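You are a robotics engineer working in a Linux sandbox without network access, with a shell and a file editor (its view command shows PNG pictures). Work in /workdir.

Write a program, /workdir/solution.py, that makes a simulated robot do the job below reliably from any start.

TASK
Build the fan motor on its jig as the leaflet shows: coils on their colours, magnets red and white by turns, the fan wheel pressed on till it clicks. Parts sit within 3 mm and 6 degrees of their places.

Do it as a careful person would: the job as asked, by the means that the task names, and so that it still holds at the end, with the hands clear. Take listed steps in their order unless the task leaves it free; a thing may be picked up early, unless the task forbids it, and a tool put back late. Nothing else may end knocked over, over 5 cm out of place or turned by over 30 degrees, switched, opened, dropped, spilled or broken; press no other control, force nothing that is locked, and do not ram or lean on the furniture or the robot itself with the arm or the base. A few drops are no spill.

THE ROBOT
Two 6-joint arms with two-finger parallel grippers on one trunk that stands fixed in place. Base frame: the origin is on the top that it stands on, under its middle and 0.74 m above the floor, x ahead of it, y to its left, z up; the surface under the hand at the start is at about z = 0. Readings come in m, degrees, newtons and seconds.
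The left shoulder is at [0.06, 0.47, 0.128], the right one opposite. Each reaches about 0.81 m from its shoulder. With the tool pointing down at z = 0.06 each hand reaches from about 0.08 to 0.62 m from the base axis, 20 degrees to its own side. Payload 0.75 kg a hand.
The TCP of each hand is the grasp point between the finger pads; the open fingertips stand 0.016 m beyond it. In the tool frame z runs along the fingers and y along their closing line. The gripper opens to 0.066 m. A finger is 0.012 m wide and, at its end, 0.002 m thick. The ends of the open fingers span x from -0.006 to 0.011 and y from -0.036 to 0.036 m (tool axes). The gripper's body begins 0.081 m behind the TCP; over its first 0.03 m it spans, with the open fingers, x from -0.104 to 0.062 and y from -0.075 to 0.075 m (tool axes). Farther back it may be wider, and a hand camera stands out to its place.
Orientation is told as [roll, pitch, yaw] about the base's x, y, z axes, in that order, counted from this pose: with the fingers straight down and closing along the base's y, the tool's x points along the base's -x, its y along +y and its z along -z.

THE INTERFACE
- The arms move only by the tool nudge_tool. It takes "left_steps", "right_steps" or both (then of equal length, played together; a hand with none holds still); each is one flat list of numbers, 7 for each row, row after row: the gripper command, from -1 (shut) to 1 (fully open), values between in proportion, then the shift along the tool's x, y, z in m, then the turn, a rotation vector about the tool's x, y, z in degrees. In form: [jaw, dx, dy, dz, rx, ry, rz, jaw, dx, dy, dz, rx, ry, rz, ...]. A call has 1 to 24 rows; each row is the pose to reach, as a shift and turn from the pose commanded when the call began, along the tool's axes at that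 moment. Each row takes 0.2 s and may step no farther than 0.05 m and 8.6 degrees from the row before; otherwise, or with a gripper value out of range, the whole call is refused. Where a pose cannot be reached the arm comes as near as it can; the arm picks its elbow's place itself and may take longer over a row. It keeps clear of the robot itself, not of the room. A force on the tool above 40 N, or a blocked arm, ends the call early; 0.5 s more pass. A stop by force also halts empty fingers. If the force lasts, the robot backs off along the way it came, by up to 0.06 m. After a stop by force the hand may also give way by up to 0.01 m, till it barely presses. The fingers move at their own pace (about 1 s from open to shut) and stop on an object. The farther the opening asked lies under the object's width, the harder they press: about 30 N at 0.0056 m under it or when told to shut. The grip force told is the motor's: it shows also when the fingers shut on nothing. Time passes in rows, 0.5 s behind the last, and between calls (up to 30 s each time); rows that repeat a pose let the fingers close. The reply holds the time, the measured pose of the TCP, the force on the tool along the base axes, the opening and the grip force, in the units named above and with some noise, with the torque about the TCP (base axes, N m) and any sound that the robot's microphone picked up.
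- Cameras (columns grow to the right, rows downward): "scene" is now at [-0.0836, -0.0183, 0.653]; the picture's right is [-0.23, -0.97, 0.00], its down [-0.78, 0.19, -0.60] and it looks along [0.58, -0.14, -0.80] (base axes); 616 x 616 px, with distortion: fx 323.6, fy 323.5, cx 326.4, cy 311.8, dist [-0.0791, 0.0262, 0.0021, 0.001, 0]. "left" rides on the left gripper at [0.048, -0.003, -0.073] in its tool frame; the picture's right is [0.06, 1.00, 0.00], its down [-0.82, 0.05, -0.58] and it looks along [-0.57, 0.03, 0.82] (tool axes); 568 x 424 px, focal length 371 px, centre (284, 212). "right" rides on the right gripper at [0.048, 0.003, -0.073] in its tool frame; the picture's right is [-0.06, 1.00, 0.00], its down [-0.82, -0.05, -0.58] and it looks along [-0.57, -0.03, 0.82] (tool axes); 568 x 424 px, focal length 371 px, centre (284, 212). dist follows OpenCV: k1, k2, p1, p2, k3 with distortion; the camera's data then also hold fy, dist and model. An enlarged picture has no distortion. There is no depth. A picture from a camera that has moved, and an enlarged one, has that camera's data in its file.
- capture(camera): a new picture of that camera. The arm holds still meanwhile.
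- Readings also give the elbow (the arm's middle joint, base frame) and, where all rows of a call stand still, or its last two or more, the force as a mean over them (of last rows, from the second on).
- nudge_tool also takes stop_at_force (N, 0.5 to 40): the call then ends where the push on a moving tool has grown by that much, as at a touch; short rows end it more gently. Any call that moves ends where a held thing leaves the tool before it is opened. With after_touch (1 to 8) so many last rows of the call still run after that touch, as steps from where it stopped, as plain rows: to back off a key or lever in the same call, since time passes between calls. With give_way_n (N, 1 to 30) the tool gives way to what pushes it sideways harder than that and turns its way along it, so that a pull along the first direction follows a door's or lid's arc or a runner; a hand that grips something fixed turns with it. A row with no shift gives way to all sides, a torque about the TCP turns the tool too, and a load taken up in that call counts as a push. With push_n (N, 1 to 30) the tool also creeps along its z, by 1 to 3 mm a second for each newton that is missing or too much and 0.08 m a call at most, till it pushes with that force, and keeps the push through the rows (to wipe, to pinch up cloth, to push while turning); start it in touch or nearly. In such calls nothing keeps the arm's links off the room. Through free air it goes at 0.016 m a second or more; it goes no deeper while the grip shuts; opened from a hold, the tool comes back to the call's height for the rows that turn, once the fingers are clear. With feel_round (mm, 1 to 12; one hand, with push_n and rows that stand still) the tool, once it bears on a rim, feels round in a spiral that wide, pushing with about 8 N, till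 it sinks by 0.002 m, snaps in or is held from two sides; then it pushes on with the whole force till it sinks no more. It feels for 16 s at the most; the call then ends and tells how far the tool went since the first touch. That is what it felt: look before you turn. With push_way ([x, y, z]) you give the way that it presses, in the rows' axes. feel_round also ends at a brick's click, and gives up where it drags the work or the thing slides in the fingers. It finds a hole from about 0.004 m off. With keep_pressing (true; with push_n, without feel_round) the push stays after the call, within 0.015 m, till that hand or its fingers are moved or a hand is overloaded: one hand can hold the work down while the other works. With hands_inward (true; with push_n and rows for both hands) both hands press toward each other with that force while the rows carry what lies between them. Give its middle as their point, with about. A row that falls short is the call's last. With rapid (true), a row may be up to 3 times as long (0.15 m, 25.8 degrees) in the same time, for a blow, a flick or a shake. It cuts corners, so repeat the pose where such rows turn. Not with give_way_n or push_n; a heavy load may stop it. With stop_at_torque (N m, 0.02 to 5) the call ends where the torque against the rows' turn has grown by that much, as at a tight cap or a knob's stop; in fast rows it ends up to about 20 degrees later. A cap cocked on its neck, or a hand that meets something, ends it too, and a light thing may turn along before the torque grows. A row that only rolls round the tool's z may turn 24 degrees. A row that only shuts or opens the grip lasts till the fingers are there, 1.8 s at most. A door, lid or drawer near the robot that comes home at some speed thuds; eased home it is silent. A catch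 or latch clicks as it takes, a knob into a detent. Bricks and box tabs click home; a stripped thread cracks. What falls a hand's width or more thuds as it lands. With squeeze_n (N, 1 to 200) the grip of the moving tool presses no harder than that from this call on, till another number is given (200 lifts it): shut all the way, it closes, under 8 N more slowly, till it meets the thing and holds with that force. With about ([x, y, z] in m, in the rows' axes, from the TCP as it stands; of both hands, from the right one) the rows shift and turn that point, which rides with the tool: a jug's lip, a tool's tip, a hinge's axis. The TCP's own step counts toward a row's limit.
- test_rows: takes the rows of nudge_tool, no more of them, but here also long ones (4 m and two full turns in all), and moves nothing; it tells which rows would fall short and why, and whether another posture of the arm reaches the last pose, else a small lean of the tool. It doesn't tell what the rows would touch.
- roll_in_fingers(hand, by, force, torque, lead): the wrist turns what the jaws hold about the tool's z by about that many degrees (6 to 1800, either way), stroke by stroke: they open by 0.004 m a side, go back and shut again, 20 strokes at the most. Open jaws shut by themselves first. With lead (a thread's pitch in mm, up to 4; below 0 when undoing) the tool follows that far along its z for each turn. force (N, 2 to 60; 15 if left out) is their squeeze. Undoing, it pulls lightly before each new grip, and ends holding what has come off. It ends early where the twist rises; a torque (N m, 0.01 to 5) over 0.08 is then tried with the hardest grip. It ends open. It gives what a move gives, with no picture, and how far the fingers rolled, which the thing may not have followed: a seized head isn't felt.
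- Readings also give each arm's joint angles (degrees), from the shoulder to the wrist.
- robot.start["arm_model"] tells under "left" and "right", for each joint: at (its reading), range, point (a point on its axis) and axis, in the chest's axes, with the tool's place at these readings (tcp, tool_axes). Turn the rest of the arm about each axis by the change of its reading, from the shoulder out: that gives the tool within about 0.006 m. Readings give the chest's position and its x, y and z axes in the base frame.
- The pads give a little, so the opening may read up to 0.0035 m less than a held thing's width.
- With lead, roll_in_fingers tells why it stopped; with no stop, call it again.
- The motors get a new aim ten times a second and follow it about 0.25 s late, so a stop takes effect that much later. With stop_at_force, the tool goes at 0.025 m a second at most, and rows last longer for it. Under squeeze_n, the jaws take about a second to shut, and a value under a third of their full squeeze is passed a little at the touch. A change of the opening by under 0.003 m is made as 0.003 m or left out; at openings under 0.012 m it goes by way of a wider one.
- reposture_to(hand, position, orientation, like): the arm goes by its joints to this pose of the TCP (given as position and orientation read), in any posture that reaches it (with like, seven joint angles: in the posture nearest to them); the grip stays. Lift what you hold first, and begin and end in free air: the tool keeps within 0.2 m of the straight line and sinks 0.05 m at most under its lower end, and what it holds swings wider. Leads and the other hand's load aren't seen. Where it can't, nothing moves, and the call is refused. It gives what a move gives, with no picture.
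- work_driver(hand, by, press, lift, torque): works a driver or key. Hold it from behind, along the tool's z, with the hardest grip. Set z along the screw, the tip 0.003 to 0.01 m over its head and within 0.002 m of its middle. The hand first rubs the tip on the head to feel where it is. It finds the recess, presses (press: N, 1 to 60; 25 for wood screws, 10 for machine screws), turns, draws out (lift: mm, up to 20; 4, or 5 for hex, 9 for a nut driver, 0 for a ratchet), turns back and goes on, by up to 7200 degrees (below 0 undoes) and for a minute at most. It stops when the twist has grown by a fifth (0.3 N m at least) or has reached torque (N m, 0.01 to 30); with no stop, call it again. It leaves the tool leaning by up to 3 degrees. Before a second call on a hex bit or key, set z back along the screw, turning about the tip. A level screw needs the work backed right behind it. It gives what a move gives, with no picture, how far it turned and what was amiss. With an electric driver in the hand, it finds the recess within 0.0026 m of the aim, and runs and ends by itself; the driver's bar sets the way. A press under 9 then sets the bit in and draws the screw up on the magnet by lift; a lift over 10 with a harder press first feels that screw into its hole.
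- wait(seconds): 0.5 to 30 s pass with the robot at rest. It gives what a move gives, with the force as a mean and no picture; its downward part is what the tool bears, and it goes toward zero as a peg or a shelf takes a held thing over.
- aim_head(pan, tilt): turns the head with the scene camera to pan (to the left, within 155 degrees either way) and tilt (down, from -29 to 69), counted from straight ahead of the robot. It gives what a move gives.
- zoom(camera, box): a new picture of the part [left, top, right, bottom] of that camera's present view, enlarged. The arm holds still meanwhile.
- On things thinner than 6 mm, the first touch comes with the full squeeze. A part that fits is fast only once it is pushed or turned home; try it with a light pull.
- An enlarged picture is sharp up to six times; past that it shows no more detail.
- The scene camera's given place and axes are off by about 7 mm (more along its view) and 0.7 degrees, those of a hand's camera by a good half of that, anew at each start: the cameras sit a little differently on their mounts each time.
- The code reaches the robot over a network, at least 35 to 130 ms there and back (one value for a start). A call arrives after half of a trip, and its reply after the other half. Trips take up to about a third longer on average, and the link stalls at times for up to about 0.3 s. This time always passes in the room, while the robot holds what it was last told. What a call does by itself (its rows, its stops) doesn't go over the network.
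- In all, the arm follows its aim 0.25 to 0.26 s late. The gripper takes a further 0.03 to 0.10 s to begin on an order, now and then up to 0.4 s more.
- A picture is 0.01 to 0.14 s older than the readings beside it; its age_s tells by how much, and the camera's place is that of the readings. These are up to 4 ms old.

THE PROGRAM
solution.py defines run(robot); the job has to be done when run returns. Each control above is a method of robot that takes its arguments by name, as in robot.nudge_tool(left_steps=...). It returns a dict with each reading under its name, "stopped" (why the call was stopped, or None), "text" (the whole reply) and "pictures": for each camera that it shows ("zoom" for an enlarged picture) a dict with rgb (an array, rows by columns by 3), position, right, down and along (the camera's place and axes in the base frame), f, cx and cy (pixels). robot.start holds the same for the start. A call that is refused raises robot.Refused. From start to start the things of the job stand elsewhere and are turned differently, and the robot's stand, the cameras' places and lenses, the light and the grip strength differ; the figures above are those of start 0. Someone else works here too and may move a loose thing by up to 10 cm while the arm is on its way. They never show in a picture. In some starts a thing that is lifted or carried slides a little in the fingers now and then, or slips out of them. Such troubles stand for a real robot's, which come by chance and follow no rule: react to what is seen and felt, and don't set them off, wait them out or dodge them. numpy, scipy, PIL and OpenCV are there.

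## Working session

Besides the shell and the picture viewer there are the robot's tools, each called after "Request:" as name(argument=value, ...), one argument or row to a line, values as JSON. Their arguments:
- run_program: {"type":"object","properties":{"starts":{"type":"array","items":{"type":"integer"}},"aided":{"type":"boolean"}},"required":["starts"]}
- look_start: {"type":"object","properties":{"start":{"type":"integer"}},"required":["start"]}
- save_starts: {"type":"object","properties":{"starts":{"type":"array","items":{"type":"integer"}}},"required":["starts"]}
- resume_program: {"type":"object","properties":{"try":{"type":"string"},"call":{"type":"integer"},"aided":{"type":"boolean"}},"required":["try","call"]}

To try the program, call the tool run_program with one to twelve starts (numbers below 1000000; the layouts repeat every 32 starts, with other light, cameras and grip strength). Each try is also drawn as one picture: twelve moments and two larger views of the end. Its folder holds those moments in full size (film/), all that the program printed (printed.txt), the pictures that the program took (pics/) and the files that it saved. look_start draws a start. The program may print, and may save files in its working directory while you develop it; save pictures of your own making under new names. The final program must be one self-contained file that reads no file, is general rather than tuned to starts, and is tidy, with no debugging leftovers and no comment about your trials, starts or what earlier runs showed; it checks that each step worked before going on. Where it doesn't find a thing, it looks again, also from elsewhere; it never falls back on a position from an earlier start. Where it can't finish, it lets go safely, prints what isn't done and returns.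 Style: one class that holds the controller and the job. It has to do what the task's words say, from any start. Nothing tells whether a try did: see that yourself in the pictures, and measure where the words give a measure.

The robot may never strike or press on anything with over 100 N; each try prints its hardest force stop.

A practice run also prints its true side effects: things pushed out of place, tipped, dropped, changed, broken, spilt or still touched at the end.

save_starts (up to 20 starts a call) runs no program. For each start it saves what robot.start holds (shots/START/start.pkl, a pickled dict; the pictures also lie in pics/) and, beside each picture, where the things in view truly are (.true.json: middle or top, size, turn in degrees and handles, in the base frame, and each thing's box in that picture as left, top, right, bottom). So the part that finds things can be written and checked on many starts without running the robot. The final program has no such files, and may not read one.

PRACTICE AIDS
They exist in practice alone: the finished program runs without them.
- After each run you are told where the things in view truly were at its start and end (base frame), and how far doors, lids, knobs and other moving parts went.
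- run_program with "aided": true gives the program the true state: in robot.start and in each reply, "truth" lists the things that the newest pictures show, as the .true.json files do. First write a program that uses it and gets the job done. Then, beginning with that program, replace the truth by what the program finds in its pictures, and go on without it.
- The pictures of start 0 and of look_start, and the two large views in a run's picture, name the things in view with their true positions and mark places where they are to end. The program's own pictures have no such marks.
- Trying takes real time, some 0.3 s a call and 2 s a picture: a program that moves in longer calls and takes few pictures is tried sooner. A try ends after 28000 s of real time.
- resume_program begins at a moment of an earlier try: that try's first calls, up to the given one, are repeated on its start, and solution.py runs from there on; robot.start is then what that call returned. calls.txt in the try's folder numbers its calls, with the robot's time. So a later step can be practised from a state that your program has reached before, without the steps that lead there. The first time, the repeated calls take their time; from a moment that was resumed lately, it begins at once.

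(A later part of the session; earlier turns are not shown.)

View /workdir/check29.png

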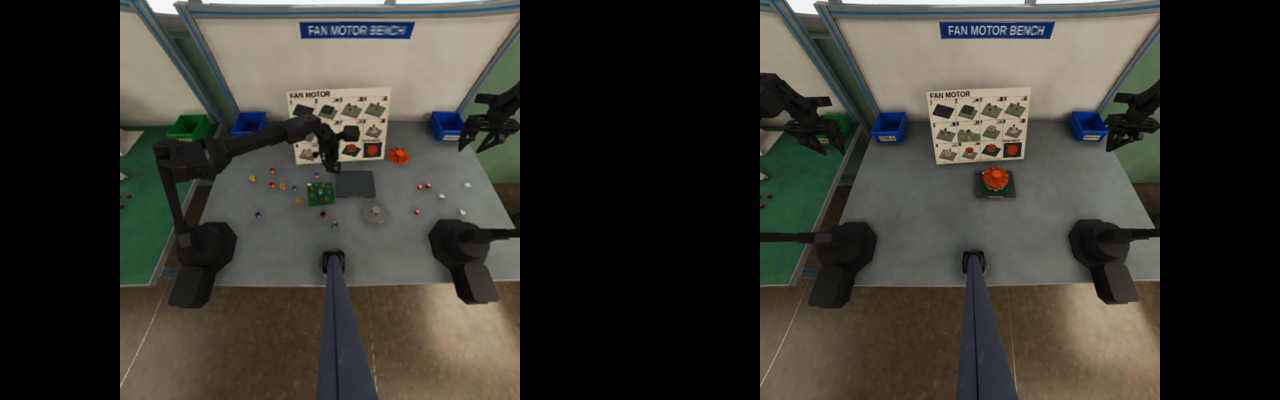

